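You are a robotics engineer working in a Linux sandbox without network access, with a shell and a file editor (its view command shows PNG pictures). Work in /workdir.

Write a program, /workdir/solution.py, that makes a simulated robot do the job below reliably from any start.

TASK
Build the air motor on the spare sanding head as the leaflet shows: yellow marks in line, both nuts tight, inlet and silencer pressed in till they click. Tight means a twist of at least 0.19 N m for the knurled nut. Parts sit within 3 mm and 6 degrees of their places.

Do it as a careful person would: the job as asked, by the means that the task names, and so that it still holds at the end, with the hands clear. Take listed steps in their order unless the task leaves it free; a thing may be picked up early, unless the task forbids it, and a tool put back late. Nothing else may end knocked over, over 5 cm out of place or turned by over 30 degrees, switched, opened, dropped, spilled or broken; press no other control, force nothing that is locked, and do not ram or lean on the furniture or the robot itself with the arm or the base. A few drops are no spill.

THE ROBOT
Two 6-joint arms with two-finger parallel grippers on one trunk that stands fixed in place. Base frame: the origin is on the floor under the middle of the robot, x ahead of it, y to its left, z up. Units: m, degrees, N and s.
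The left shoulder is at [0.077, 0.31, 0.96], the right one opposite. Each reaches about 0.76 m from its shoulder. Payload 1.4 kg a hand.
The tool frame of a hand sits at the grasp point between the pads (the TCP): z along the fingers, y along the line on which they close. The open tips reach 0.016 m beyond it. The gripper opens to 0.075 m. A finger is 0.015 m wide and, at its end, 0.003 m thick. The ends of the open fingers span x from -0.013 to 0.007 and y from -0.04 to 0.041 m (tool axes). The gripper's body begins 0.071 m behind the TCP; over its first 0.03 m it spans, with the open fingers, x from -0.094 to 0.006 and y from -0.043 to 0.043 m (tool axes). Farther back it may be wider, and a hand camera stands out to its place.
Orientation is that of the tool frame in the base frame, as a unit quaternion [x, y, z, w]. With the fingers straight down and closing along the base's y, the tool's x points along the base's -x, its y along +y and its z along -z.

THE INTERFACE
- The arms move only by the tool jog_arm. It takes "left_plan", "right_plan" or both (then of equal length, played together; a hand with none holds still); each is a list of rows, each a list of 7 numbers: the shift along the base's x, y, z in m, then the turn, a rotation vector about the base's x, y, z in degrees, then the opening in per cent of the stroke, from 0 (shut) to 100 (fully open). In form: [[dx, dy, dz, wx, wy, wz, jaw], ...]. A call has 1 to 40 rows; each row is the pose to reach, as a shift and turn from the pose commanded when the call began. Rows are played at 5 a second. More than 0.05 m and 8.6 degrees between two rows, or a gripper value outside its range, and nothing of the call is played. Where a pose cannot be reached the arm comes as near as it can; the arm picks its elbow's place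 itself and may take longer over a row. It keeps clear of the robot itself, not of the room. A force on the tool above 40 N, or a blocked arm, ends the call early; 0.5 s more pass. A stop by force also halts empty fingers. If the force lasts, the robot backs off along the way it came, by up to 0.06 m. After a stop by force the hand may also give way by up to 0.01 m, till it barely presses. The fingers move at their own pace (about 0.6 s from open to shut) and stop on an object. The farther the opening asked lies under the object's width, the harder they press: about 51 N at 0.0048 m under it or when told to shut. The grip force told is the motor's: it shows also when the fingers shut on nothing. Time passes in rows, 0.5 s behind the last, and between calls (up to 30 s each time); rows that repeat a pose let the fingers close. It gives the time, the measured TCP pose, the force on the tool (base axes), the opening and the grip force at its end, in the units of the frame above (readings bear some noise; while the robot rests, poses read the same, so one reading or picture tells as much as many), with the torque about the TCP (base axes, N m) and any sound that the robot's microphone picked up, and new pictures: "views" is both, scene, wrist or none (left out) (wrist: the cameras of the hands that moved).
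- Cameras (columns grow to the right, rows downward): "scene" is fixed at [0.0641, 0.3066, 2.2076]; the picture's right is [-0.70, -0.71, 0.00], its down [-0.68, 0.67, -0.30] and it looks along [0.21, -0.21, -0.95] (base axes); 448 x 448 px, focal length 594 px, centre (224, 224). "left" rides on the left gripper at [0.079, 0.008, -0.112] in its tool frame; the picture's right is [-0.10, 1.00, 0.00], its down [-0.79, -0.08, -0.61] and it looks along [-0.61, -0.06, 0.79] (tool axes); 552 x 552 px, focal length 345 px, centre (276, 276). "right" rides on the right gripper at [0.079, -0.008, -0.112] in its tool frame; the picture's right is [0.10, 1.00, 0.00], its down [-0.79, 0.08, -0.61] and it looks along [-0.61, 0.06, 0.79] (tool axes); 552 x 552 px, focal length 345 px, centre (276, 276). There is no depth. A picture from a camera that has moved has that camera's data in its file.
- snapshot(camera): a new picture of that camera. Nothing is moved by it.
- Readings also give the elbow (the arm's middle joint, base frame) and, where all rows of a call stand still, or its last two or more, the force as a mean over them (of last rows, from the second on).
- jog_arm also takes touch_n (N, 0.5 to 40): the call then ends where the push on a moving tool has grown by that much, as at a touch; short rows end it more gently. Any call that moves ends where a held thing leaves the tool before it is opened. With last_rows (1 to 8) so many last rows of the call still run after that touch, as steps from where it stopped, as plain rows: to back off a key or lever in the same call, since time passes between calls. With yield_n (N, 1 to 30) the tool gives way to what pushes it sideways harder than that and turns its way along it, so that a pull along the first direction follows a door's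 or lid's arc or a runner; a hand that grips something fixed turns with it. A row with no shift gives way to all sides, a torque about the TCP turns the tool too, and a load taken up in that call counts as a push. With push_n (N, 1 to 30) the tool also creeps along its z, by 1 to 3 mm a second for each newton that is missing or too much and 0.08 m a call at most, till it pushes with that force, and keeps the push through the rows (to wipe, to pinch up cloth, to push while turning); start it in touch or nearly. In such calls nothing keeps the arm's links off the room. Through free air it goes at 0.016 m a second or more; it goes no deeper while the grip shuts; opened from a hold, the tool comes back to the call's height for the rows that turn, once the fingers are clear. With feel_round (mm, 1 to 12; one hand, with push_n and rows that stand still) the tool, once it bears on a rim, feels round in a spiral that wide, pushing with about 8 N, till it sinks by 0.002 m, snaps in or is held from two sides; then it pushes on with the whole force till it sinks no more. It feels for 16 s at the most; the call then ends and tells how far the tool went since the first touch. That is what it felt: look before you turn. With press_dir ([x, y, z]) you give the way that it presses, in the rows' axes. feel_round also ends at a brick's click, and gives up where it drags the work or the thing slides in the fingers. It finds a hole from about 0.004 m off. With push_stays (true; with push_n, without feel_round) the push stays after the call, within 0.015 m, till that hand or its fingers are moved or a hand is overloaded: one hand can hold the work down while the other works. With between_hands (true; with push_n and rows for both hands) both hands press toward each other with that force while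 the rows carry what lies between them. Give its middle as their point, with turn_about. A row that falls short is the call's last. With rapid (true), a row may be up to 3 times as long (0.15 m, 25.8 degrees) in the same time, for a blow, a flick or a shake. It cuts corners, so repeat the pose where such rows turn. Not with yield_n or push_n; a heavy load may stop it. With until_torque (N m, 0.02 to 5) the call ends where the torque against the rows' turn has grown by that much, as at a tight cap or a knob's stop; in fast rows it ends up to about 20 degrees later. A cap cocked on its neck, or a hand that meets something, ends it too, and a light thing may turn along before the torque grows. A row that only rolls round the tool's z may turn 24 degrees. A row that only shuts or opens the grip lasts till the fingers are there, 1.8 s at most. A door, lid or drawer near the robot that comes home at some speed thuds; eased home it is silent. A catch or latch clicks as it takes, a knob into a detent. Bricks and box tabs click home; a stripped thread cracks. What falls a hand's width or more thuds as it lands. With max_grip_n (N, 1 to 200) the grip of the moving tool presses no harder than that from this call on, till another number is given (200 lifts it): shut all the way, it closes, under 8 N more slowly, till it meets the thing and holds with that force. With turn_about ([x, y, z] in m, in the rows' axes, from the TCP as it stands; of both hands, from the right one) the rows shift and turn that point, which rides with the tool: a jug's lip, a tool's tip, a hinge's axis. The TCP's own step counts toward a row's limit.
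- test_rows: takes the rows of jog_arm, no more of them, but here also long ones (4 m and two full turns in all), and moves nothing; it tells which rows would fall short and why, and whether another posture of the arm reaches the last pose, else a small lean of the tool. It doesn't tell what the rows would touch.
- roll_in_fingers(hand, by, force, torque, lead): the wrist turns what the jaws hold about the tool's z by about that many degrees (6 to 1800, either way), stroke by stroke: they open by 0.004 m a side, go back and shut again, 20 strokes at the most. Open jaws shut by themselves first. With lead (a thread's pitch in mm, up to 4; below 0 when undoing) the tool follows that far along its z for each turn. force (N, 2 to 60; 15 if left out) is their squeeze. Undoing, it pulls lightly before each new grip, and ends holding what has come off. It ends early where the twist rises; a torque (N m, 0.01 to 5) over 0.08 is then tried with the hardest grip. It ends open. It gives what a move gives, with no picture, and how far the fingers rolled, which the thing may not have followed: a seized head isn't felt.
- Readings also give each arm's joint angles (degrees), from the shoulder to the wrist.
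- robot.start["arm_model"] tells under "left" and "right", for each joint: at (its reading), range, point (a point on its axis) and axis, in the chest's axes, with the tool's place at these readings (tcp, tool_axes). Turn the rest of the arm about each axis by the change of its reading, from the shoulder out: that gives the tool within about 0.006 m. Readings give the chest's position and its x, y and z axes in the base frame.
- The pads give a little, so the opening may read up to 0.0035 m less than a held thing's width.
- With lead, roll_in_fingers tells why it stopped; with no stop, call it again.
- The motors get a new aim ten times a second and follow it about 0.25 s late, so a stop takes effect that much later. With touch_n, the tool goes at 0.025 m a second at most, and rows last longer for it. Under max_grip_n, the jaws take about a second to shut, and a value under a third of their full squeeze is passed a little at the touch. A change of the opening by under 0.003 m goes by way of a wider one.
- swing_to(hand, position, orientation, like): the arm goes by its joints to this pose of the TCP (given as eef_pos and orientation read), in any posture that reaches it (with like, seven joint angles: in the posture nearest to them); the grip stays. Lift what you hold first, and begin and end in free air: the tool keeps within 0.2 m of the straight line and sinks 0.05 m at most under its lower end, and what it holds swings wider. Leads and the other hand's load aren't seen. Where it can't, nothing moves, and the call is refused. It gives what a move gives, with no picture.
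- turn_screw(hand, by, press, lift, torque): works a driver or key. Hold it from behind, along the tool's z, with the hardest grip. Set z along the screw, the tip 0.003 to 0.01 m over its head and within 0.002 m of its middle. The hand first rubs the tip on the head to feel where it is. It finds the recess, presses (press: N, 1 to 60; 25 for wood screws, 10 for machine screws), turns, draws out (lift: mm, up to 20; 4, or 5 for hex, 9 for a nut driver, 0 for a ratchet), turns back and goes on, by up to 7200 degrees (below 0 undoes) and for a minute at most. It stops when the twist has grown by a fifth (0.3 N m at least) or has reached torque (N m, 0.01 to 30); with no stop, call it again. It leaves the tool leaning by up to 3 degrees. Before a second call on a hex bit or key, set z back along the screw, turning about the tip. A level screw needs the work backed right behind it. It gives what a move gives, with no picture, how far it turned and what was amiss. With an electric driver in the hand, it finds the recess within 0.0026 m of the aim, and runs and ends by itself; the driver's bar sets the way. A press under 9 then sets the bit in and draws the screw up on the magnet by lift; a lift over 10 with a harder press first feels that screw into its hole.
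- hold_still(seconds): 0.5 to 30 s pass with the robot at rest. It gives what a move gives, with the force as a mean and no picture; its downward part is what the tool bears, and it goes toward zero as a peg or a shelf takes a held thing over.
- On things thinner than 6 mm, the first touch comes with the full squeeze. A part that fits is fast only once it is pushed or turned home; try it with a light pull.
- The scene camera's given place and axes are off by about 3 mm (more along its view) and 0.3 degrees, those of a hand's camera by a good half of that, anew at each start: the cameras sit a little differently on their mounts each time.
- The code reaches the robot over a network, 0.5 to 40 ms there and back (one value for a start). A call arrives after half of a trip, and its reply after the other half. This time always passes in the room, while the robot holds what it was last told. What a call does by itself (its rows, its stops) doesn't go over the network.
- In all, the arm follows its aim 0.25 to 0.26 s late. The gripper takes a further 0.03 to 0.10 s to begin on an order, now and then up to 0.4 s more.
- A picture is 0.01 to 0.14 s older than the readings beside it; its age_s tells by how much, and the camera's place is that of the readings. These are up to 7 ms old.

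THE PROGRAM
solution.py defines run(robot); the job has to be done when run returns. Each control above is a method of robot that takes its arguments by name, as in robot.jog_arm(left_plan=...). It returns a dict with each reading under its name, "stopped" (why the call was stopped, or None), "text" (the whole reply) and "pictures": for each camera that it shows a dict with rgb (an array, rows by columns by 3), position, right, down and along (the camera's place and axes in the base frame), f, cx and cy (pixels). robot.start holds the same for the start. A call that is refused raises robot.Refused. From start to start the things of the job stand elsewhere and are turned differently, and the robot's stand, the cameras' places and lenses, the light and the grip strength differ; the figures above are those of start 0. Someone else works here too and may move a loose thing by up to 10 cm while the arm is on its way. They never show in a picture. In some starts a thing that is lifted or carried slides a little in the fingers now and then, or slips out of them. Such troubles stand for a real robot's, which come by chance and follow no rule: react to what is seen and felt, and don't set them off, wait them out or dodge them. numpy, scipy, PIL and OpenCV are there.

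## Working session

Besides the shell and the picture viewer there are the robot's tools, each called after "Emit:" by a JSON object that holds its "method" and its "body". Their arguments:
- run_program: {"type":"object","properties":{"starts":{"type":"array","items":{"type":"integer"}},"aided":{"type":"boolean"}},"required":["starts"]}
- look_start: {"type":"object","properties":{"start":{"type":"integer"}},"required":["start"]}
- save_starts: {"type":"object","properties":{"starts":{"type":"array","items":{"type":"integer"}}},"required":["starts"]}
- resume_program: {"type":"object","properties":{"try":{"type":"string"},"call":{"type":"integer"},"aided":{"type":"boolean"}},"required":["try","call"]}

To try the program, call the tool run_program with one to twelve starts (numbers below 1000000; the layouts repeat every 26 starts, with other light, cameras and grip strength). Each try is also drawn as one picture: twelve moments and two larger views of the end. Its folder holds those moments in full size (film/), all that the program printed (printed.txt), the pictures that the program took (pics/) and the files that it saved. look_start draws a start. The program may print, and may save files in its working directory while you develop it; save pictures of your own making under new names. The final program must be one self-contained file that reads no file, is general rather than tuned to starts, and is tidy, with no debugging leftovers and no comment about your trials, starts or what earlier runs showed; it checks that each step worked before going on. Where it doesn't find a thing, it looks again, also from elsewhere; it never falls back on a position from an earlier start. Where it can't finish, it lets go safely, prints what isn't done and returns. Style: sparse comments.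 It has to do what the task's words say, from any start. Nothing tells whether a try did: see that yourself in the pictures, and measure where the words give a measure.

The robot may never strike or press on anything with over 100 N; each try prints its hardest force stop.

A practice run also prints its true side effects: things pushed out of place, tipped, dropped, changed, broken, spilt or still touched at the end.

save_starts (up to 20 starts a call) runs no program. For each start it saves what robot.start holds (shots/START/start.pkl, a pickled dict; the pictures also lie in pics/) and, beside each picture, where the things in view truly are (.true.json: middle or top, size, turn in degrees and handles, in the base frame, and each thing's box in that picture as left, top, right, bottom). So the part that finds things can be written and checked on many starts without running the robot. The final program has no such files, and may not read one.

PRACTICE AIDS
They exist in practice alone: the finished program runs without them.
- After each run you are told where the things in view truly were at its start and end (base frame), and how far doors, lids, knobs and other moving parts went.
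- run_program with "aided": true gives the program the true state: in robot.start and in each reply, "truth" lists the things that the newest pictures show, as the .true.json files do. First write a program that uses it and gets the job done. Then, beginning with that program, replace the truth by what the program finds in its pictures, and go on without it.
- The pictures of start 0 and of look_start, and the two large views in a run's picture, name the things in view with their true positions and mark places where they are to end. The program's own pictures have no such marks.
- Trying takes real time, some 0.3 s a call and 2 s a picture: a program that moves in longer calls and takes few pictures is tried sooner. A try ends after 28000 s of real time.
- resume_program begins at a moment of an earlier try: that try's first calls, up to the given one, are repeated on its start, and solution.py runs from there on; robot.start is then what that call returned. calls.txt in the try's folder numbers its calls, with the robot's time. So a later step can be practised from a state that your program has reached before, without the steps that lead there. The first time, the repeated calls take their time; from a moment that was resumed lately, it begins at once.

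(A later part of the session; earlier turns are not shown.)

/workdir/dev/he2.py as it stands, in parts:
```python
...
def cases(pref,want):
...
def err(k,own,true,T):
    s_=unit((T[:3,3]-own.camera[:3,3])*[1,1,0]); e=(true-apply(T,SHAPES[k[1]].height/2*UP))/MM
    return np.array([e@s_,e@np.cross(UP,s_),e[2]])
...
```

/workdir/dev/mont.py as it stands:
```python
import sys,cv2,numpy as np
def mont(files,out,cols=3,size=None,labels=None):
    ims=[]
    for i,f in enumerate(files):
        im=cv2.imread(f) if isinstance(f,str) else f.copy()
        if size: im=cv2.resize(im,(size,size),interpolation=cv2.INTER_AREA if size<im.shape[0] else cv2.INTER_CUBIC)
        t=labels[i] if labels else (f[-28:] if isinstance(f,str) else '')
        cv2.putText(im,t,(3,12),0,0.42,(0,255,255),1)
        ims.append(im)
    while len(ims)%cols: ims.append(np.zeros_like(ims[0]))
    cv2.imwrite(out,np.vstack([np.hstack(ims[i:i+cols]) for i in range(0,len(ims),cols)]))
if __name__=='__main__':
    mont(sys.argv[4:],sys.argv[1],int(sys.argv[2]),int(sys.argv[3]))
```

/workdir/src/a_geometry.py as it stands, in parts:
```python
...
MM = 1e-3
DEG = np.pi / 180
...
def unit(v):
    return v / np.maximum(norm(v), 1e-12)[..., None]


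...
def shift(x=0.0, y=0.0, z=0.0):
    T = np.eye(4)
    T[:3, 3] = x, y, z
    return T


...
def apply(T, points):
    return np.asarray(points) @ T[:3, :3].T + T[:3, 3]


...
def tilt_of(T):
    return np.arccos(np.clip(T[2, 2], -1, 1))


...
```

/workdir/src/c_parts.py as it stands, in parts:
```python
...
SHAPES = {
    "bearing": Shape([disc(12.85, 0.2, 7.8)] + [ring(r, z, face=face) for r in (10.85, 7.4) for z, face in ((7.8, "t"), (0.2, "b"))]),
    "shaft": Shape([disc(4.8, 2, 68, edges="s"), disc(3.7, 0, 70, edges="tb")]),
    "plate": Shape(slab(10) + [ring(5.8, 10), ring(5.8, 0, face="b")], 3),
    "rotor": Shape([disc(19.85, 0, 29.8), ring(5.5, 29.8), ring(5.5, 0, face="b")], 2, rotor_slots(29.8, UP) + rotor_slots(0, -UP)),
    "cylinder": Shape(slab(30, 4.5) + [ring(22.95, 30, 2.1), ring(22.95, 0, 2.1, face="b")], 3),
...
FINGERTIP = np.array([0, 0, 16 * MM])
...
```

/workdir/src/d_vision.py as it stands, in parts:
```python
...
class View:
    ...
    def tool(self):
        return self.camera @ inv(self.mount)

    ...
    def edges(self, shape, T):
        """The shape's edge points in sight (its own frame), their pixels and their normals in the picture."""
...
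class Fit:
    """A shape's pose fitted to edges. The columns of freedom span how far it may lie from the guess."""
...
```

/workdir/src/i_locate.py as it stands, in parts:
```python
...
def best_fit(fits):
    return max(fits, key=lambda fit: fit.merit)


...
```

```bash
cd /workdir; cat src/gg_find.py src/d_vision.py
```

```text
# ---------------------------------------------------------------- finding the things on the table

TABLE_CHROMA, CELL = -0.2 - 0.13j, 2.5 * MM
# Hue (degrees), saturation and lightness over the table's: the range of each.
MATERIALS = {
    "green": ((-175, -120), (0.16, 0.4), (-1, 0.4)), "wood": ((-68, -45), (0.25, 0.7), (-0.8, 1)),
    "gold": ((-97, -69), (0.25, 9), (-1, 1)), "blue": ((85, 150), (0.15, 9), (-9, 1)),
    "red": ((-28, 20), (0.15, 9), (-9, 1)), "brown": ((-60, -20), (0.3, 9), (-9, -0.45)),
    "black": ((-999, 999), (-1, 0.18), (-9, -0.35)), "white": ((-999, 999), (-1, 0.16), (-0.1, 1)),
    "metal": ((-999, 999), (-1, 0.16), (-0.9, 1)), "dim": ((-999, 999), (-1, 0.33), (-1, -0.14)),
}
# How many there are of each, its material, the height (mm) at which it is looked for, and how telling its colour is.
STOCK = {
    "leaflet": (1, "metal", 0, 0.6), "block": (1, "wood", 17, 0.4), "board": (1, "wood", 7, 0.4),
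    "plate": (2, "gold", 9, 0.4), "cover": (1, "blue", 15, 0.4), "cylinder": (1, "metal", 29, 0.3),
    "rotor": (1, "black", 28, 0.3), "bearing": (2, "red", 7, 2), "nut": (2, "black", 16, 0.35),
    "silencer": (1, "white", 45, 0.35), "shaft": (1, "metal", 66, 0.2), "vane": (5, "brown", 27, 0.5),
    "inlet": (1, "metal", 39, 0.3), "washer": (2, "metal", 1, 0.2),
}
SLOTS = {
    ("block", "vane"): [shift(x * MM, 22 * MM, 6 * MM) @ rot_z(90 * DEG) for x in range(-64, 65, 32)],
    ("block", "shaft"): [shift(40 * MM, -27.5 * MM, 6 * MM)],
    ("board", "washer"): [shift(-68 * MM, y * MM, 16 * MM) for y in (22, -22)],
}
# Where a part bears its yellow mark or its lettering.
MARKS = {"cylinder": box((-26.5, -24), (-4, 0, 4), (30,)), "cover": box((-18, -15, 15, 18), (16, 19, 22), (16,))}
GUESSES = {"rotor": (0, 18, 36, 54), **dict.fromkeys(("block", "board", "cylinder"), (0, 180))}
TOPPLES, REVERSIBLE = TIPPY + ("rotor", "nut"), ("shaft", "vane", "rotor")


def chroma(logs):
    return logs[..., 0] - logs[..., 1] + 1j * (logs[..., 2] - logs[..., 1])


def likeness(logs, material):
    colour, result = chroma(logs), 1.0
    for value, (low, high), soft in zip((np.angle(colour) / DEG, np.abs(colour), logs[..., 1]), MATERIALS[material], (8, 0.08, 0.3)):
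        result = result * np.clip(np.minimum(value - low, high - value) / soft + 0.5, 0, 1)
    return result


def balanced(views):
    """Those of one camera's views that show the green table top, which serves as their white balance."""
    samples = [2 * np.log(view.tones[view.clear][::7]) for view in views]
    colours = chroma(np.vstack(samples))
    greenest = colours[np.argsort((colours / TABLE_CHROMA).real)[-len(colours) // 3:]]
    for view, logs in zip(views, samples):
        green = np.abs(chroma(logs) - np.median(greenest.real) - 1j * np.median(greenest.imag)) < 0.09
        if green.mean() > 0.05:
            view.balance = np.median(logs[green], axis=0) - [TABLE_CHROMA.real, 0, TABLE_CHROMA.imag]
            view.open = view.clear.copy()
            yield view


def lying(shape):
    T = rot_x(90 * DEG) @ shift(z=-shape.height / 2)
    return shift(z=-apply(T, shape.cloud)[:, 2].min()) @ T


class Chart:
    """The table from above, put together from many views."""

    def __init__(self, views):
        self.views, self.things = [], []
        self.grid = np.stack(np.meshgrid(np.arange(0.1, 0.95, CELL), np.arange(-0.75, 0.75, CELL), TABLE_Z, indexing="ij"), -1)[:, :, 0]
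        for _, group in itertools.groupby(views, lambda view: view.arm):
            self.views += balanced(list(group))
        green = cv2.morphologyEx(np.uint8(self.layer("green", 0)[0] > 0.5), cv2.MORPH_OPEN, np.ones((7, 7)))
        if not green.any():
            raise Failure("the table was not found")
        self.table = cv2.fillConvexPoly(0 * green, cv2.convexHull(cv2.findNonZero(green)), 1) > 0

    def average(self, points, measure):
        """A measure of the colour at the points, near views counting more, and how well each point is seen."""
        total, weights = np.zeros(len(points)), np.full(len(points), 0.1)
        for view in self.views:
            columns, rows = np.clip(view.project(points) + 0.5, 0, 2 * view.centre).astype(int).T
            seen = view.open[rows, columns]
            weight = (0.4 / norm(points[seen] - view.camera[:3, 3])) ** 3
            total[seen] += weight * measure(2 * np.log(view.tones[rows[seen], columns[seen]]) - view.balance)
            weights[seen] += weight
        return total / weights, 1 - 0.1 / weights

    def layer(self, material, height):
        """How much each cell looks like the material and how much unlike it, at a height over what stands there."""
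        like, seen = self.average(self.grid.reshape(-1, 3) + height * UP, lambda logs: likeness(logs, material))
        return np.float32([like, seen - like]).reshape(2, *self.grid.shape[:2])

    def add(self, thing, tallest=0.033):
        """Enters a thing: it masks what lies behind it or, up to that height, becomes ground that others may lie on."""
        self.things.append(thing)
        for prism in thing.shape.solids:
            corners = apply(thing.pose, np.vstack([prism.outline(8 * MM)[0] + z * UP for z in (prism.z0, prism.z1)]))
            top = corners[:, 2].max()
            if top > TABLE_Z + tallest and thing.kind not in TIPPY:
                for view in self.views:
                    view.open &= ~view.covered([corners], 4)
            elif tilt_of(thing.pose) < 0.1 and thing.kind not in TIPPY + ("washer",) and prism not in STUDS.prisms:
                over = prism.flat_gap(apply(prism.into @ inv(thing.pose), self.grid)) < 0
                self.grid[over, 2] = np.maximum(self.grid[over, 2], top)

    def candidates(self, points, material, height):
        """Level poses at which a patch of the material has the outline of the points above that height."""
        def footprint(yaw, depth):
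            chosen = apply(rot_z(yaw), points[points[:, 2] < height + depth])
            hull = cv2.convexHull(np.round(16 * (chosen[:, 1::-1] / CELL + half)).astype(np.int32))
            return cv2.fillConvexPoly(np.zeros((2 * half + 1,) * 2, np.uint8), hull, 1, shift=4)

        (like, unlike), points = self.layer(material, height), points[points[:, 2] >= height]
        reach = norm(points[:, :2]).max()
        half = int(reach / CELL) + 6
        best, best_yaw = np.zeros_like(like), np.zeros_like(like)
        for yaw in np.arange(-90, 90, 400 / half) * DEG if reach > 0.55 * np.ptp(points[:, :2], axis=0).min() else [0.0]:
            inside = footprint(yaw, 0.1)
            around = (np.abs(cv2.distanceTransform(1 - inside, cv2.DIST_L2, 3) - 3) < 1.6) & (footprint(yaw, 1) == 0)
            stray, clean = (cv2.filter2D(layer, -1, around / around.sum()) for layer in (like, unlike))
            response = cv2.filter2D(like * self.table, -1, inside / inside.sum()) * (1.1 * clean / (stray + clean + 0.15)) ** 2
            best_yaw[response > best], best = yaw, np.maximum(best, response)
        peaks = np.argwhere((best == cv2.dilate(best, np.ones((half, half)))) & (best > 0.05))
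        peaks = sorted(map(tuple, peaks), key=lambda cell: -best[cell])
        return [(best[cell], shift(*self.grid[cell]) @ rot_z(float(best_yaw[cell]))) for cell in peaks]

    def witnesses(self, thing, count=5):
        """The views that show a thing best, each knowing what may hide it."""
        def merit(view):
            columns, rows = np.clip(view.project(thing.cloud[::5]), 0, 2 * view.centre).astype(int).T
            return view.open[rows, columns].mean() / norm(thing.middle - view.camera[:3, 3]) ** 2

        views = sorted((view for view in self.views if merit(view) > 0), key=merit)[-count:]
        for view in views:
            view.screens = screens(view, thing, self.things)
        return views

    def examine(self, thing, reach):
        """Fits a thing within reach of its pose. Returns how well the pictures bear it out."""
        T, shape = thing.pose, thing.shape
        views, angular = self.witnesses(thing), thing.kind not in ROUND or toppled(T)
        ticks = np.linspace(-reach, reach, 11)
        moves = np.array(list(itertools.product(ticks, ticks, [0], ticks[1::2] / max(shape.reach, 0.025) if angular else [0])))
        scores = edge_scores(views, shape, T, moves)
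        x, y, _, yaw = moves[scores.argmax()]
        thing.pose = Fit(views, shape, T, spread(reach / MM, 0, 0, 8 * angular), (3, 2), nudged(T, np.array([x, y, 0, 0, 0, yaw]))).pose
        fits = [Fit([view], shape, thing.pose, spread(2, 1, 0, 0), (2, 1.5), search([view], shape, thing.pose, 3.1 * MM, MM)[0])
                for view in views]
        thing.why = scores.max(), sum(fit.support * fit.count for fit in fits) / (15 + sum(fit.count for fit in fits)), sum(fit.count for fit in fits)  #D
        return sum(fit.support * fit.count for fit in fits) / (15 + sum(fit.count for fit in fits))

    def orient(self, thing):
        warmth = [self.average(apply(thing.pose @ rot_z(a), MARKS[thing.kind]), lambda logs: logs[:, 0] - logs[:, 2])[0].mean() for a in (0, np.pi)]
        thing.mark = abs(warmth[0] - warmth[1])  #D
        thing.pose = thing.pose @ rot_z(np.pi * np.argmax(warmth))

    def find(self, kind, count):
        """Adds the likeliest things of a kind. Returns whether there are so many."""
        self.all = []  #D
        for merit, thing in sorted(self.possible(kind, count), key=lambda find: -find[0]) if count else ():
            self.all.append((merit, thing)); thing.merit = merit  #D
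            if merit > 0.66 and count and not self.taken(thing):
                if kind in MARKS:
                    self.orient(thing)
                if kind in REVERSIBLE and thing.pose[:2, 2] @ (thing.pose[:2, 3] - [0, np.copysign(0.2, thing.pose[1, 3])]) < -MM:
                    thing.pose = thing.pose @ shift(z=thing.shape.height) @ rot_y(np.pi)
                self.add(thing)
                count -= 1
        return not count

    def taken(self, thing):
        return any(overlap(thing, other) for other in self.things if norm(thing.middle - other.middle) < other.shape.reach + 0.1)

    def possible(self, kind, count):
        """Things of a kind that may be there, each with its merit."""
        shape, (_, material, height, weight) = SHAPES[kind], STOCK[kind]
        for holder in self.things:
            for slot in SLOTS.get((holder.kind, kind), ()):
                thing = Thing(kind, holder.pose @ slot)
                if not self.taken(thing):
                    merit = self.examine(thing, 1.5 * MM)
                    thing.why += (-1,)  #D
                    count -= int(merit > 0.45)
                    yield merit + 0.25, thing
        stances = [(LEAFLET_LEAN if kind == "leaflet" else np.eye(4), height * MM, GUESSES.get(kind, (0,)))]
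        materials = [material] + ["dim"] * (kind in ("inlet", "shaft"))
        if kind in TOPPLES:
            stances.append((lying(shape), 0.8 * lying(shape)[2, 3], (0, 180)))
        for (stance, level, yaws), material in itertools.product(stances * (count > 0), materials):
            found = self.candidates(apply(stance, shape.cloud), material, level)
            free = ((response, place) for response, place in found if not self.taken(Thing(kind, place @ stance)))
            for (response, place), yaw in itertools.product(itertools.islice(free, count + (3 if shape.reach > 0.01 else 6)), yaws):
                thing = Thing(kind, place @ rot_z(yaw * DEG) @ stance)
                merit = self.examine(thing, 6 * MM + 0.05 * shape.reach + 0.1 * shape.height * toppled(stance))
                thing.why += (response,)  #D
                yield merit + min(weight * response, 0.35), thing


def overlap(a, b):
    """Whether one of two things lies for a good part inside the other, which is no holder of it."""
    skin = MM * (4 if a.kind == b.kind == "vane" else -0.5 if a.kind != b.kind and (b.built or b.kind == "head") else 0.5)
    shares = [(u.shape.distance(apply(inv(u.pose), v.cloud[::3])) < skin).mean() for u, v in ((a, b), (b, a))]
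    return max(shares) > 0.3 and (b.kind, a.kind) not in SLOTS
# ---------------------------------------------------------------- pictures

CAMERA_MOUNT = {
    "left": pose([0.079, 0.0077, -0.1125], turn([-0.4964, -0.5475, 1.6013])),
    "right": pose([0.079, -0.0077, -0.1125], turn([-0.5336, -0.4839, 1.4151])),
}


def sample(image, pixels):
    grid = pixels.astype(np.float32)
    return cv2.remap(image, grid[..., 0], grid[..., 1], cv2.INTER_LINEAR, borderMode=cv2.BORDER_REPLICATE)


def redness(tones):
    return np.clip((2 * np.log(tones[..., 0] / tones[..., 1]) - 0.02) / 0.12, 0, 1)


def change(difference, inner, tint):
    """How strong an edge is; the edge of a tinted thing counts only if that tint lies inside it."""
    return norm(difference) if tint is None else redness(inner) * np.sqrt(norm(difference) * np.maximum(2 * difference @ tint, 0))


class View:
    """A hand camera's picture, with the pose that the camera truly had."""

    def __init__(self, picture, camera, mount, opening):
        self.rgb, self.focal = picture["rgb"], picture["f"]
        self.centre = np.array([picture["cx"], picture["cy"]]) - 0.5
        self.camera, self.mount, self.hand = camera, mount, hand_shape(opening)
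        self.screens = []

    @property
    def tool(self):
        return self.camera @ inv(self.mount)

    def tones(self):
        return cv2.GaussianBlur(np.sqrt(self.rgb.astype(np.float32) + 8), (0, 0), 0.6)

    def clear(self):
        """The pixels that the camera's own hand leaves free."""
        hand = self.covered([apply(self.tool, corners) for corners in self.hand.pieces + [box((-94, 8), (-47, 47), (-56, -88))]], 12)
        return np.pad(~hand[3:-3, 3:-3], 3)

    def covered(self, bodies, border):
        """The pixels on and round convex bodies, each given by its corners."""
        mask = np.zeros(self.rgb.shape[:2], np.uint8)
        for corners in bodies:
            corners = corners[(corners - self.camera[:3, 3]) @ self.camera[:3, 2] > 0.02]
            if len(corners):
                hull = cv2.convexHull(np.round(self.project(corners)).astype(np.int32))
                cv2.fillConvexPoly(mask, hull, 1)
                cv2.polylines(mask, [hull], True, 1, border)
        return mask > 0

    def project(self, points, camera=None):
        camera = self.camera if camera is None else camera
        local = (points - camera[:3, 3]) @ camera[:3, :3]
        return self.centre + self.focal * local[..., :2] / np.maximum(local[..., 2:], 1e-3)

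    def rays(self, pixels):
        flat = (np.asarray(pixels) - self.centre) / self.focal
        return unit(np.concatenate([flat, np.ones_like(flat[..., :1])], -1) @ self.camera[:3, :3].T)

    def on_level(self, pixels, z):
        rays = self.rays(pixels)
        return self.camera[:3, 3] + rays * (z - self.camera[2, 3]) / np.minimum(rays[..., 2:], -1e-3)

    def shows(self, points, of=None):
        seen = (np.abs(self.project(points) - self.centre) < self.centre - 3).all(1)
        for shape, T in ([(self.hand, self.tool)] if self.hand else []) + self.screens:
            if seen.any() and shape is not of:
                into = inv(T)
                seen[seen] = ~shape.hides(apply(into, self.camera[:3, 3]), apply(into, points[seen]), -0.2 * MM)
        return seen

    def edges(self, shape, T):
        """The shape's edge points in sight (its own frame), their pixels and their normals in the picture."""
        local, tangents = shape.edges(apply(inv(T), self.camera[:3, 3]))
        seen = self.shows(apply(T, local), shape)
        local, tangents = local[seen], tangents[seen]
        pixels = self.project(apply(T, local))
        along = unit(self.project(apply(T, local + 1e-4 * tangents)) - pixels)
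        normals = along[:, ::-1] * [1, -1]
        outward = ((pixels - self.project(apply(T, shape.centre))) * normals).sum(1, keepdims=True) >= 0
        return local, pixels, np.where(outward, normals, -normals)

    def contrast(self, pixels, normals, offsets, tint):
        """How sharply the picture changes across each edge, at offsets along its normal."""
        along = normals[:, None, ::-1] * [1, -1]
        line = pixels[:, None] + offsets[:, None] * normals[:, None]
        a, b, c, d = (sample(self.tones, line + i * 0.6 * normals[:, None] + j * along)
                      for i, j in ((1, 0.7), (1, -0.7), (-1, 0.7), (-1, -0.7)))
        inner = sample(self.tones, line - 1.5 * normals[:, None])
        return np.maximum(change(c + d - a - b, inner, tint) / 2.4 - 0.25 * norm(a - b + c - d), 0)

    def find_edges(self, pixels, normals, reach, tint=None):
        """For each edge point the offset of the likeliest edge near it, and how far to trust that."""
        offsets = np.arange(-np.ceil(2 * reach) - 1, np.ceil(2 * reach) + 2) / 2
        strength = self.contrast(pixels, normals, offsets, tint)
        left, middle, right = strength[:, :-2], strength[:, 1:-1], strength[:, 2:]
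        merit = np.sqrt(middle) * ((middle >= left) & (middle > right)) * np.exp(-0.8 * (offsets[1:-1] / reach) ** 2)
        best = np.arange(len(pixels)), merit.argmax(1)
        fine = 0.25 * (left[best] - right[best]) / np.minimum(left[best] + right[best] - 2 * middle[best], -1e-6)
        trust = np.clip((middle[best] - 0.12) / 0.4, 0, 1) * (merit[best] > 0)
        return offsets[1:-1][best[1]] + np.clip(fine, -0.3, 0.3), trust


def edge_scores(views, shape, T, moves):
    """How well the shape's edges lie on edges of the pictures after each move (x, y, z, yaw)."""
    total, count = np.zeros(len(moves)), 0
    for view in views:
        local, _, normals = view.edges(shape, T)
        if len(local) < 6:
            continue
        stride = 1 + len(local) // 120
        arms, normals = local[::stride] @ T[:3, :3].T, normals[::stride]
        points = T[:3, 3] + moves[:, None, :3] + arms + moves[:, None, 3:] * np.cross(UP, arms)
        pixels, along = view.project(points), normals[:, ::-1] * [1, -1]
        across, lengthwise = (sample(view.tones, pixels - d) - sample(view.tones, pixels + d) for d in (normals, along))
        strength = np.maximum(change(across, sample(view.tones, pixels - 1.2 * normals), shape.tint) - 1.2 * norm(lengthwise), 0)
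        total += (strength / (strength + 0.8)).sum(1)
        count += len(arms)
    return total / max(count, 1)


def search(views, shape, T, radius, step):
    """The best level shift of the shape within the radius, and its score."""
    ticks = np.arange(-int(radius / step), int(radius / step) + 1) * step
    moves = np.array([(x, y, 0, 0) for x in ticks for y in ticks if np.hypot(x, y) <= radius])
    scores = edge_scores(views, shape, T, moves)
    best = np.argmax(scores * (1 - 0.1 * (norm(moves) / radius) ** 2))
    return shift(*moves[best, :3]) @ T, scores[best]


def pixel_jacobian(view, points, pivot):
    """How the points' pixels move when they shift and turn about the pivot."""
    R = view.camera[:3, :3]
    local = (points - view.camera[:3, 3]) @ R
    slopes = view.focal / local[:, 2, None, None] * (R.T[:2] - (local[:, :2] / local[:, 2:])[:, :, None] * R.T[2])
    return np.concatenate([slopes, np.cross((points - pivot)[:, None], slopes)], axis=2)


class Fit:
    """A shape's pose fitted to edges. The columns of freedom span how far it may lie from the guess."""

    def __init__(self, views, shape, guess, freedom, reaches=(4, 3, 2, 1.5), start=None, marks=None):
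        self.pose = guess if start is None else start
        x = np.linalg.lstsq(freedom, gap(self.pose, guess), rcond=None)[0]
        self.support, self.count, information = 0.0, 0, np.eye(len(x))
        for reach in reaches:
            J, error, trust = self.measure(views, shape, reach, marks)
            self.count = len(error)
            if self.count < 6:
                break
            J, step = J @ freedom, np.zeros(len(x))
            for scale in (reach / 2, reach / 3, reach / 4):
                weight = trust / (1 + ((error - J @ step) / scale) ** 2) ** 1.5
                information = J.T @ (weight[:, None] * J) + np.eye(len(x))
                step = np.linalg.solve(information, J.T @ (weight * error) - x)
            x = x + step
            self.pose = nudged(guess, freedom @ x)
            self.support = np.mean(np.minimum(2 * trust, 1) * (np.abs(error - J @ step) < 0.9))
        self.covariance = freedom @ np.linalg.inv(information) @ freedom.T
        self.surprise = norm(x)
        self.merit = (self.support - 0.4) * self.count - 0.3 * self.surprise ** 2
        axis = apply(self.pose, np.outer(np.linspace(0.05, 0.95, 12), shape.height * UP))
        for view in views if shape.tint is not None else ():
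            self.merit += (2 * redness(sample(view.tones, view.project(axis[None]))[0]) - 1) @ view.shows(axis, shape)

    def measure(self, views, shape, reach, marks):
        rows, pivot = [np.zeros((0, 8))], self.pose[:3, 3]
        for view in views:
            local, pixels, normals = view.edges(shape, self.pose)
            if len(local):
                J = np.einsum("ni,nij->nj", normals, pixel_jacobian(view, apply(self.pose, local), pivot))
                rows.append(np.column_stack([J, *view.find_edges(pixels, normals, reach, shape.tint)]))
        if marks:
            points = apply(self.pose, [point for point, _ in marks])
            error = np.array([pixel for _, pixel in marks]) - views[0].project(points)
            J = pixel_jacobian(views[0], points, pivot).reshape(-1, 6)
            rows.append(np.column_stack([J, error.ravel(), np.full(len(J), 40.0)]))
        rows = np.vstack(rows)
        return rows[:, :6], rows[:, 6], rows[:, 7]


def spread(level, height, tilt, yaw):
    """Freedom of a pose, in millimetres and degrees."""
    return np.diag([level * MM, level * MM, height * MM, tilt * DEG, tilt * DEG, yaw * DEG]) + 1e-9 * np.eye(6)
```

```bash
cd /workdir; cat dev/st; cat dev/he2.py; for s in 66 48; do echo == $s; dev/st 035_start$s 13 1 | head -60; done
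```

```text
#!/bin/bash
# st run step [level]: log of a step
a=$(grep "STEP $2 " /workdir/runs/$1/log.txt | cut -d' ' -f2); b=$(grep "STEP $(($2+1)) " /workdir/runs/$1/log.txt | cut -d' ' -f2); /workdir/dev/lg $1 $a ${b:-99999} ${3:-2} | grep -v " land" | sed -n '/STEP/,$p' | cut -c1-${W:-130}
"he2.py RUN kind [refit]: table of held estimates against the truth"
from lib import *
import re
def cases(pref,want):
  for d in sorted(glob.glob(f'/workdir/runs/{pref}*')):
    run=d.split('/')[-1]; R=truths_of(run); H0=true_head(run)
    for n,s in re.findall(r'^2 (\d+) +held \[.*?\] (\S+)',open(d+'/log.txt').read(),re.M):
        k=kept(run,n); views,kind,T0,T,ih,H=k; n=int(n)
        if want not in(kind,'all'): continue
        own=min(views,key=lambda v:norm(v.tool[:3,3]-T[:3,3])); p=apply(inv(H)@T,SHAPES[kind].height/2*UP)+H0
        t=true_near(R,n,kind,p)
        if t is None or norm(t[1]-p)>.03: continue
        yield run,n,float(s),k,own,apply(H,np.array(t[1])-H0)
def err(k,own,true,T):
    s_=unit((T[:3,3]-own.camera[:3,3])*[1,1,0]); e=(true-apply(T,SHAPES[k[1]].height/2*UP))/MM
    return np.array([e@s_,e@np.cross(UP,s_),e[2]])
if __name__=='__main__':
    E=collections.defaultdict(list)
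    for run,n,s,k,own,true in cases(sys.argv[1],sys.argv[2]):
        e=err(k,own,true,k[3]); E[k[1]].append(e)
        if norm(e)>2.6 and k[1]!='washer': print(run[9:],n,k[1],s,e.round(1),[len(v.edges(SHAPES[k[1]],k[3])[0]) for v in k[0]])
    for kind,e in E.items(): print(kind,len(e),np.median(e,0).round(1),np.std(e,0).round(1))
== 66
631 STEP 13 1149 None
631 FETCH washer [.555 -.239 .756] right 1.66 pitch 45
635 pick miss [1.7 .6 -2.5] [0 .2 .3]
637 pick miss [1.7 -.5 -.2] [.1 -.5 0]
638 width 15.4 7.0
644 engage [1.1 -2.3 -11.4 -2.1 1.8 0]
646 STOP stopped in row 7 (right hand): the held thing left the tool; the commanded pose is now the measured one []
648 TROUBLE the washer slipped out of the fingers
670 heard: thud, thud
686 STOCK missing [] [('washer', .7, 0)]
686 FETCH washer [.456 -.039 .75] left 1.69 pitch 30
690 pick miss [4.1 2.4 -3.2] [.2 0 .1]
692 pick miss [-.3 .6 -.4] [.4 .1 -.1]
694 width 10.1 17.2
696 TROUBLE the fingers missed the washer
732 STOCK missing ['washer'] []
782 STOCK missing [] []
782 FETCH washer [.525 .05 .886] left 1.85 pitch 30
786 pick miss [2.5 2.1 -2.6] [.2 .1 .1]
788 pick miss [1.1 .2 -1.] [.2 .2 -.1]
789 pick miss [1.1 -.1 1.9] [0 -.2 .1]
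790 pick miss [-.4 -.1 -1.1] [0 -.1 0]
792 width 16.3 16.8
793 TROUBLE the washer cannot be put in as it is held
801 TROUBLE the washer is not where it was
837 STOCK missing [] [('washer', .67, 0)]
837 FETCH washer [.424 .245 .74] left 1.84 pitch 30
839 TROUBLE the washer is not where it was
875 STOCK missing ['washer'] []
925 STOCK missing [] [('washer', .74, 0)]
925 FETCH washer [.555 -.283 .756] right 1.66 pitch 45
929 pick miss [1.2 1.3 -1.1] [-.3 .1 0]
931 pick miss [.4 .7 -.2] [0 -.3 .2]
932 width 15.1 11.8
938 engage [.7 -1.5 -11.2 .6 -.3 0]
941 engage [.7 .8 11.4 .7 -.9 0]
946 inspect [0 .1 9.5 -.1 -.1 0] .32 90
949 inspect [0 -.1 7.3 .1 -.1 0] .26 41
952 inspect [.1 0 12.1 .1 .1 0] .4 48
952 TROUBLE washer gone
988 STOCK missing [] [('washer', .73, 0), ('washer', .67, 0)]
988 FETCH washer [.458 -.038 .75] left 1.69 pitch 30
992 pick miss [2.9 1.5 -4.3] [.3 .1 -.1]
994 pick miss [.2 .9 -1.1] [.3 .2 -.3]
995 pick miss [-1.6 1.8 -.8] [.5 .2 -.1]
997 width 9.5 33.3
999 TROUBLE the fingers missed the washer
1035 STOCK missing ['washer'] []
1085 STOCK missing ['washer'] [('washer', .73, 0)]
1119 STOCK missing ['washer'] []
1119 TROUBLE no washer is to be seen
1153 STOCK missing ['washer'] [('washer', .69, 0)]
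1203 STOCK missing ['washer'] [('washer', .7, 0)]
1237 STOCK missing ['washer'] [('washer', .73, 0)]
1237 FETCH washer [.456 -.039 .75] left 1.69 pitch 30
1241 pick miss [3.2 2.8 -2.7] [.3 0 -.1]
1243 pick miss [1.4 -1.2 -.4] [.1 -.2 -.2]
1245 width 10.1 20.0
1247 TROUBLE the fingers missed the washer
1283 STOCK missing ['washer'] []
== 48
663 STEP 13 1153 None
663 FETCH washer [.419 -.352 .756] right 1.74 pitch 45
667 pick miss [6.6 -.5 .5] [-.6 -.6 -.3]
669 pick miss [-1.8 1.4 0] [.2 .1 .2]
670 pick miss [1.1 -.8 .8] [0 -.2 .2]
671 width 15.4 8.9
677 engage [1.6 -1. -8.8 .8 -.2 0]
680 engage [3.3 -1.9 1.4 -.3 .7 0]
684 engage [-.4 1.8 1.4 -.5 .9 0]
688 engage [1.5 1.1 1.9 -2.4 4.1 -.1]
692 engage [2.2 .4 2.3 -2.7 4.3 -.1]
696 engage [5.7 1.5 11.1 -5.1 8. -.3]
701 inspect [-.3 .3 .2 -.1 0 0] .39 75
704 inspect [-.4 .5 12.1 -.1 -.1 0] .52 48
707 inspect [.2 0 17.3 0 .3 0] .37 48
707 TROUBLE washer gone
743 STOCK missing [] [('washer', .69, 0)]
743 FETCH washer [.412 -.307 .756] right 1.73 pitch 45
747 pick miss [3. .4 0] [-.7 .1 .2]
749 pick miss [-1. -.3 -.7] [-.3 .1 -.2]
750 width 14.9 6.4
756 engage [1.4 -.8 -9.7 .9 -.6 0]
757 STOP stopped in row 10 (right hand): the held thing left the tool; the commanded pose is now the measured one []
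759 TROUBLE the washer slipped out of the fingers
798 STOCK missing [] [('washer', .71, 0), ('washer', .7, 0)]
798 FETCH washer [.454 -.087 .75] left 1.66 pitch 40
802 TROUBLE the washer is not where it was
838 STOCK missing ['washer'] [('washer', .69, 0)]
888 STOCK missing [] [('washer', .7, 0)]
888 FETCH washer [.529 .03 .876] right 1.53 pitch 45
892 pick miss [1.8 -.5 -2.] [0 .4 -.1]
894 pick miss [-.2 -1.8 .1] [0 .2 -.1]
896 width 15.1 16.3
902 engage [.2 2. -8.6 .2 -.2 0]
905 engage [2.7 -2.5 .4 -.9 1.3 0]
909 engage [-.3 -.1 9.7 -.2 -.4 0]
914 inspect [.1 -.5 .4 0 -.4 .1] .93 77
914 STEP 14 1603 None
914 FETCH washer [.455 -.088 .75] right 1.66 pitch 40
```

```bash
cd /workdir; cat src/e_arm.py | sed -n 60,292p
```

```text
            if self.margin(tried[-1]) > -DEG:
                break
        return np.clip(max(tried, key=self.margin), self.low - DEG, self.high + DEG)

    def call(self, control, **arguments):
        try:
            reply = control(**arguments)
        except self.robot.Refused as refusal:
            raise Failure(f"the robot refused a move: {refusal}") from refusal
        self.note(reply)
        self.other.note(reply)
        self.heard += [line for line in reply["text"].splitlines() if line.startswith("heard")]

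    def note(self, reply):
        """Takes in a reply; the joint readings are sharpened with the finer position reading."""
        self.reply = reply
        side, j = SIDE[self.hand], np.array(reply[self.hand + "_joint angles"]) * DEG
        q = np.array([-side * j[0], j[1], j[3], j[4], side * (j[5] - np.pi / 2), side * j[6]])
        J = jacobian(self.hand, q)[:3]
        miss = np.array(reply[self.hand + "_eef_pos"]) - forward(self.hand, q)[:3, 3]
        self.reading = q + J.T @ np.linalg.solve(J @ J.T + 0.015 * np.eye(3), miss)
        self.width = reply[self.hand + "_width"]

    def error(self, q):
        return self.offset + self.flex * gravity_torque(self.hand, q) - FLEX * self.effort(q)

    def effort(self, q):
        """The joint torques that exert the wanted force."""
        if not self.force.any():
            return np.zeros(6)
        return self.force @ jacobian(self.hand, q, apply(forward(self.hand, q), self.force_point))[:3]

    def bias(self, q):
        """How far the command must lie from the joints to make up for sag and to exert the wanted force."""
        return self.effort(q) / JOINT_STIFFNESS - SAG * gravity_torque(self.hand, q)

    def band(self, q):
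        return FRICTION + LOAD_FRICTION * np.abs(gravity_torque(self.hand, q) - self.effort(q))

    @property
    def strain(self):
        """What the motors pull with beyond that bias, in units of their friction."""
        q = self.reading + self.offset
        return (self.command - self.bias(q) - self.reading) / self.band(q)

    @property
    def motor(self):
        """The readings less the play by which each link trails its motor."""
        return self.reading - JOINT_LAG * np.clip(self.strain, -1, 1)

    @property
    def q(self):
        return self.motor + self.error(self.reading + self.offset)

    @property
    def tool(self):
        return self.forward(self.q)

    def swing(self, q):
        self.command = q - self.error(q)
        T = forward(self.hand, self.command)
        self.call(self.robot.swing_to, hand=self.hand, position=T[:3, 3].tolist(),
                  orientation=Rotation.from_matrix(T[:3, :3]).as_quat().tolist())

    def pin_command(self):
        """After a stop the commanded pose is not known; this sets it to where the arm is."""
        self.way[:] = 0
        try:
            self.swing(self.reading + self.error(self.reading + self.offset))
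        except Failure:
            self.command = self.reading.copy()

    def play(self, commands, openings=None, **options):
        """Plays joint commands as rows. Returns False if the robot stopped on the way."""
        openings = [self.opening] * len(commands) if openings is None else openings
        steps, last = [], self.command
        for command, opening in zip(commands, openings):
            command = np.clip(command, COMMAND_LOW, COMMAND_HIGH)
            steps += [(step, opening) for step in self.joint_path(last, command, 0.047, 8.2 * DEG)]
            last = command
        for first in range(0, len(steps), 40):
            part, origin, rows = steps[first:first + 40], forward(self.hand, self.command), []
            for command, opening in part:
                d = gap(forward(self.hand, command), origin)
                rows.append([*d[:3].tolist(), *(d[3:] / DEG).tolist(), float(np.clip(100 * opening / FULL_OPENING, 0, 100))])
            before = self.reading  #D
            self.call(self.robot.jog_arm, **{self.hand + "_plan": rows}, **options)
            trace(self, before, part, options)  #D
            self.command, self.opening = part[-1]
            if self.reply["stopped"] or "out of reach" in self.reply["text"]:
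                log('STOP', self.reply["stopped"], [l for l in self.reply["text"].split("\n") if "reach" in l], level=0)  #D
                slipped = self.held if "left the tool" in (self.reply["stopped"] or "") else None
                crowded = "meet the other arm" in self.reply["text"]
                self.pin_command()
                self.other.pin_command()
                if slipped:
                    self.held = None
                    raise Lost(f"the {slipped.kind} slipped out of the fingers")
                if crowded:
                    self.berth = self.other.berth = min(self.berth + 0.015, 0.03)
                    raise Failure("the arms came too close to each other")
                return False
        return True

    def commands_for(self, path):
        """Commands that lead each joint by its friction, so that the arm itself runs along the path."""
        commands, last = [], self.q
        for q in path:
            self.way = np.clip(self.way + (q - last) / (0.12 * DEG), -1, 1)
            commands.append(self.resting_command(q) + self.way * (self.band(q) + JOINT_LAG))
            last = q
        return commands

    def follow(self, path, ease=False, **options):
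        """Runs along the postures. With ease, the motors let off at the end and friction holds the arm."""
        begin, commands = self.q, self.commands_for(path)
        first_way = np.clip((path[0] - begin) / (0.12 * DEG), -1, 1)
        taut = self.reading + self.bias(begin) + 0.8 * first_way * self.band(begin)
        slack = commands[-1] - self.way * (self.band(path[-1]) + JOINT_LAG) * [0.3, 1, 1, 1, 1, 1]
        return self.play([taut] + commands + commands[-1:] + [slack] * ease, **options)

    def go(self, goal, step=0.012, **options):
        return self.follow(self.line_path(self.tool, goal, step), **options)

    def land(self, goal, rise=14 * MM):
        """Comes down on the goal with every joint on the move, which leaves the least to friction.

        What it misses by is allowed for at the next landing.
        """
        aim = shift(*self.trim) @ goal
        tip, q = apply(aim, FINGERTIP), self.reach(aim)
        out = unit((tip - arm_base(self.hand)) * [1, 1, 0])
        twists = [DEG * (2 * (out - UP) + lean * np.cross(UP, out)) for lean in (0, -1.5, 1.5, -3, 3)]
        high = max((shift(z=14 * MM) @ turned_about(aim, tip, twist) for twist in twists),
                   key=lambda T: min(np.abs(self.reach(T) - q)[1:4].min(), 1.5 * DEG))
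        stops = [self.tool] + [shift(z=rise - 14 * MM) @ high] * int(rise > 18 * MM) + [high]
        path = [step for a, b in zip(stops, stops[1:]) for step in self.line_path(a, b, 0.012)]
        self.follow(path + self.line_path(high, aim, 4.9 * MM), ease=True)
        miss = apply(goal, FINGERTIP) - apply(self.tool, FINGERTIP)
        self.trim = np.clip(self.trim + 0.65 * np.clip(miss, -4 * MM, 4 * MM), -6 * MM, 6 * MM)
        log('   land', ((self.q - q) / DEG).round(2), (-miss / MM).round(1), 'q3', round(self.q[2] / DEG), level=2)  #D

    def grip(self, opening, squeeze=200):
        self.play([self.command] * 2, [opening] * 2, max_grip_n=squeeze)

    def shake(self):
        """Rocks the joints just beyond their friction, so that a part that binds can find its way."""
        centre = self.command - self.way * (self.band(self.q) + JOINT_LAG) * [1, 0, 1, 1, 1, 1]
        reach = self.band(self.q) * [1.2, 0, 0.9, 1.5, 1.5, 1.5]
        self.play([centre + reach * np.cos(k * np.pi / 3 + np.array([0, 0, 1.6, 1.6, 0, 3])) for k in range(12)] + [centre])
        self.way *= [0, 1, 0, 0, 0, 0]

    def rub(self, goal, radius, push, way=1):
        """Comes down on the goal and circles round it under a light push, so that a part finds its hole."""
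        commands, weight = self.commands_for(self.line_path(self.tool, goal, 2 * MM)), self.force
        self.force = weight - push * UP
        radii = radius * np.interp(np.arange(32), (0, 20, 28, 31), (0.3, 1, 0.6, 0))
        spiral = radii * np.exp(0.9j * way * np.arange(32) + 1j * radius / MM)
        commands += self.commands_for([self.reach(shift(p.real, p.imag) @ goal) for p in spiral])
        self.way[:] = 0
        self.play(commands[:1] + commands + [self.resting_command(self.reach(goal))])
        self.force = weight

    def resting_command(self, q):
        return q - self.error(q) + self.bias(q)

    def relax(self):
        self.way[:] = 0
        self.play([self.reading + self.bias(self.q)])

    def joint_path(self, start, goal, step=0.04, turn_step=7.5 * DEG):
        count = 1
        while True:
            path = [start + (goal - start) * i / count for i in range(count + 1)]
            poses = [forward(self.hand, q) for q in path]
            gaps = np.array([gap(a, b) for a, b in zip(poses[1:], poses)])
            excess = max(norm(gaps[:, :3]).max() / step, norm(gaps[:, 3:]).max() / turn_step)
            if excess <= 1:
                return path[1:]
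            count = max(count + 1, int(count * excess))

    def line_path(self, start, goal, step):
        d = gap(goal, start)
        count = 1 + int(max(norm(d[:3]) / step, norm(d[3:]) / (6 * DEG)))
        return [self.reach(nudged(start, d * (i + 1) / count)) for i in range(count)]

    def view(self):
        view = View(self.robot.snapshot(camera=self.hand)["pictures"][self.hand], self.tool @ self.mount, self.mount, self.width)
        view.arm, view.motor, view.opening = self, self.motor, self.width
        return view

    def camera_at(self, motor):
        return self.forward(motor + self.error(motor + self.offset)) @ self.mount

    def find_fingers(self, views):
        """Places the camera on the hand by the outline of the open fingers, dark in all the views."""
        view = views[0]
        picture = dict(rgb=np.max([v.rgb for v in views], axis=0), f=view.focal, cx=view.centre[0] + 0.5, cy=view.centre[1] + 0.5)
        view = View(picture, self.mount, self.mount, FULL_OPENING)
        view.hand = None
        start = search([view], FINGER_OUTLINE, np.eye(4), 4 * MM, 0.4 * MM)[0]
        fit = Fit([view], FINGER_OUTLINE, np.eye(4), spread(2, 2, 0, 0), start=start)
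        if fit.support > 0.8:
            self.seen_mount = inv(fit.pose) @ self.mount

    def calibrate(self, head, head_spread):
        """Fits the arm's errors to its sightings of the head. Returns the head's pose."""
        weights = []
        for motor, _, covariance in self.sightings:
            J = jacobian(self.hand, motor, head[:3, 3])
            weights.append(np.linalg.cholesky(np.linalg.inv(2 * covariance + (0.06 * DEG) ** 2 * J @ J.T)).T)

        def misses(x):
            self.set_errors(x[6:])
            place = nudged(head, head_spread @ x[:6])
            rows = [w @ gap(self.camera_at(motor) @ seen, place) for w, (motor, seen, _) in zip(weights, self.sightings)]
            if self.seen_mount is not None:
                rows.append(np.r_[(self.mount @ inv(self.seen_mount))[:3, 3] / (0.15 * MM), 0, 0, 0])
            return np.array(rows)

        x = np.r_[np.zeros(6), self.errors]
        for tolerance in (100, 20, 6, 6):
            r = misses(x)
            trust = 1 / np.sqrt(1 + (norm(r)[:, None] / tolerance) ** 2)
            J = np.array([((misses(x + 1e-4 * e) - r) * trust).ravel() / 1e-4 for e in np.eye(len(x))])
            x = x - np.linalg.solve(J @ J.T + np.eye(len(x)), J @ (r * trust).ravel() + x)
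        self.set_errors(x[6:])
        return nudged(head, head_spread @ x[:6])

    def twist(self, point):
        """The torque on the tool about the upright line through the point."""
        force, torque = (np.array(self.reply[self.hand + name]) for name in ("_force", "_ft_torque"))
        return (torque + np.cross(self.tool[:3, 3] - point, force))[2]
```

```bash
cd /workdir/dev; cat > wf.py <<'EOF'
from he2 import *
def new(views, shape, own, in_hand, sd=2.0):
    guess, R = own.tool @ in_hand, own.tool[:3, :3]
    lever = guess[:3, 3] - apply(own.tool, FINGERTIP * 0.8)
    axes = np.block([[R * MM, 0*np.cross(R.T, lever).T * DEG], [np.zeros((3, 3)), R * DEG]])
    freedom = axes * [sd, 0.6, sd, 1, 3, 1]
    sight = unit(guess[:3, 3] - own.camera[:3, 3])
    fit = Fit(views, shape, guess, freedom, (5, 4, 3, 2, 1.5))
    side = np.cross(sight, R[:,1])
    fits=[fit]+[Fit(views, shape, guess, freedom, (3,2,1.5), start=shift(*(MM * (d * sight+e*side))) @ guess) for d in (-4, -2, 0, 2, 4) for e in (-2,0,2)]
    return best_fit(fits)
A=[];B=[]
for run,n,s,k,own,true in cases('035','washer'):
    views,kind,T0,T,ih,H=k
    f=new(views,SHAPES['washer'],own,ih)
    a,b=err(k,own,true,T),err(k,own,true,f.pose); A.append(a);B.append(b)
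    print(run[9:],n,s,a.round(1),'|',round(f.support,2),f.count,b.round(1),round(tilt_of(f.pose)/DEG),(np.sqrt(np.linalg.eigvalsh(f.covariance[:3,:3]).max())/MM).round(1),[len(v.edges(SHAPES[k[1]],f.pose)[0]) for v in views])
print(np.std(A,0),np.std(B,0))
EOF
python3 wf.py
```

```text
Traceback (most recent call last):
  File "/workdir/dev/wf.py", line 15, in <module>
    f=new(views,SHAPES['washer'],own,ih)
  File "/workdir/dev/wf.py", line 4, in new
    lever = guess[:3, 3] - apply(own.tool, FINGERTIP * 0.8)
            ~~~~~~~~~~~~~^~~~~~~~~~~~~~~~~~~~~~~~~~~~~~~~~~
ValueError: operands could not be broadcast together with shapes (1,4) (3,) 
```

```bash
cd /workdir/dev; cat harness.py | sed -n 1,66p; grep -n "def " lib.py
```

```text
import pickle,time,sys
np.set_printoptions(suppress=True,linewidth=200)
class Counted:
    def __init__(s,r,n=0): s.r=r; s.n=n; s.start=r.start; s.Refused=r.Refused; s.truth={}; s.log=[]
    def __getstate__(s): return dict(n=s.n)
    def __setstate__(s,d): s.__dict__.update(d)
    def __getattr__(s,k):
        f=getattr(s.r,k)
        def g(**a):
            s.n+=1; r=f(**a)
            for t in r.get('truth') or []: s.truth[(t['name'],*t['centre'])]=t
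            if r.get('truth'):
                with open('truth.pkl','ab') as fh: pickle.dump((s.n,[(NAMES.get(t['name'],t['name']),t['centre'],t['foot_top_z'],t.get('yaw')) for t in r['truth']]),fh)
            [log(l,level=0) for l in r['text'].split('\n') if l.startswith('heard')]
            s.last=r; return r
        return g
NAMES={'ball bearing':'bearing','motor shaft':'shaft','end plate':'plate','rotor':'rotor','motor cylinder':'cylinder','vane':'vane','motor cover':'cover','washer':'washer','knurled nut':'nut','air inlet':'inlet','silencer':'silencer','vane block':'block','parts board':'board'}
def true_things(ts):
    out=[]
    for t in ts:
        T=shift(*t['centre'][:2],t['foot_top_z'][0])@rot_z((t['yaw']+(0 if t['name'] in('vane','rotor') else 90))*DEG)
        if t['name']=='leaflet': out.append(Thing('leaflet',T@shift(-.0965)@rot_y(-61*DEG)))
        elif t['name'] in NAMES: out.append(Thing(NAMES[t['name']],T))
    return out
U=np.r_[[MM]*3,[DEG]*3]; ROBOT=None; PRINT=-1; KEEP=[0]
def log(*a,level=1,keep=None):
    if ROBOT is None: return
    t=' '.join(' '.join(str(x).split()) if isinstance(x,np.ndarray) else str(x) for x in a).replace('[ ','[').replace(' ]',']')
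    if keep:
        views,part,T=keep
        pickle.dump((views,part.kind,part.pose,T,[a.in_hand for a in JOB.arms if a.held],JOB.head),open(f'k{ROBOT.n}.pkl','wb'))
    with open('log.txt','a') as f: f.write(f'{level} {ROBOT.n} {t}\n')
    if level<=PRINT: print(ROBOT.n,t)
def _view_state(s): return {k:v for k,v in s.__dict__.items() if k not in('tones','clear')}
View.__getstate__=_view_state
def _named_shape(k): return HEAD if k=='head' else SHAPES[k]
def _shape_reduce(s,p):
    for k,v in [('head',HEAD),*SHAPES.items()]:
        if v is s: return _named_shape,(k,)
    return object.__reduce_ex__(s,p)
Shape.__reduce_ex__=_shape_reduce
import types
_m=types.ModuleType('sol'); sys.modules['sol']=_m
for _k,_v in list(globals().items()):
    if (isinstance(_v,type) or _k=='_named_shape') and _v.__module__==_view_state.__module__: _v.__module__='sol'; setattr(_m,_k,_v)

def wrench(arm): return np.r_[arm.reply[arm.hand+'_force'],arm.reply[arm.hand+'_ft_torque']]
def weigh(arm):
    T=arm.tool; out=[]
    for z in (.04,0,.04,0):
        arm.go(shift(z=z)@T,.01); out.append(np.r_[wrench(arm),jacobian(arm.hand,arm.reading).T@wrench(arm),arm.command-arm.reading])
    pickle.dump(out,open('wr.pkl','ab')); log('  weigh',arm.held.kind,np.array(out)[:,2],np.mean(out,0)[:3].round(1))
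def keep_survey(job,views,missing):
    pickle.dump((views,job.head,list(ROBOT.truth.values()),job.things),open(f'survey{ROBOT.n}.pkl','wb'))
    log('STOCK missing',missing,[(t.kind,round(float(t.merit),2),round(tilt_of(t.pose)/DEG)) for t in job.things if not t.built and t.kind not in('head','leaflet') and (t.merit<.78 or tilt_of(t.pose)>.1)],level=0)

def trace(arm,before,part,options):
    r=arm.reply
    with open('trace.pkl','ab') as f: pickle.dump(dict(n=ROBOT.n,h=arm.hand,r0=before,c0=arm.command,c=np.array([c for c,_ in part]),r=arm.reading,off=arm.offset,w=wrench(arm),force=arm.force,fp=arm.force_point,width=arm.width,by=sys._getframe(2).f_code.co_name,reply={k:v for k,v in r.items() if k not in('pictures','truth')},opt=options),f)
import os
START=int(os.getcwd().split('start')[-1]) if '_start' in os.getcwd() else -1

def extra(arm): return [l for l in arm.reply['text'].split('\n') if not l.startswith(('left_','right_','chest','time')) and 'joints allow' not in l]

def dump_state():
    import traceback; log(traceback.format_exc().replace('\n',' | '),level=4); pickle.dump((JOB,0),open(f'st{ROBOT.n}.pkl','wb'))
9:def campose(p): return pose(p['position'],Rotation.from_matrix(np.c_[p['right'],p['down'],p['along']]).as_matrix())
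10:def overlay(view,items,size=400,pad=1.25,gamma=.7,box=None):
19:def tune(make,par,obs,freedom,free=None,iters=5,marks=None):
47:    def __init__(s,reply): s.start=reply
48:    def snapshot(s,camera): return {'pictures':{camera:s.pic}}
49:def logview(a,e):
52:def surveys(): return {int(d.split('start')[1]):d for d in sorted(glob.glob('/workdir/runs/01[0-3]_start*')) if os.path.exists(d+'/log.pkl')}
53:def loadlog(d): return [e for e in pickle.load(open(d+'/log.pkl','rb')) if e['h']!='scene']
55:def truths(log):
62:def kept(run,n): return pickle.load(open(f'/workdir/runs/{run}/k{n}.pkl','rb'))
64:def traces(run):
69:def scatter(pts,size=(420,330),xs=1,ys=.5):
77:def job_at(run,n):
81:def walk(run,a,b,rows=()):
90:def picview(f,opening=.002):
94:def truths_of(run):
99:def true_head(run):
103:def true_near(R,n,kind,p):
```

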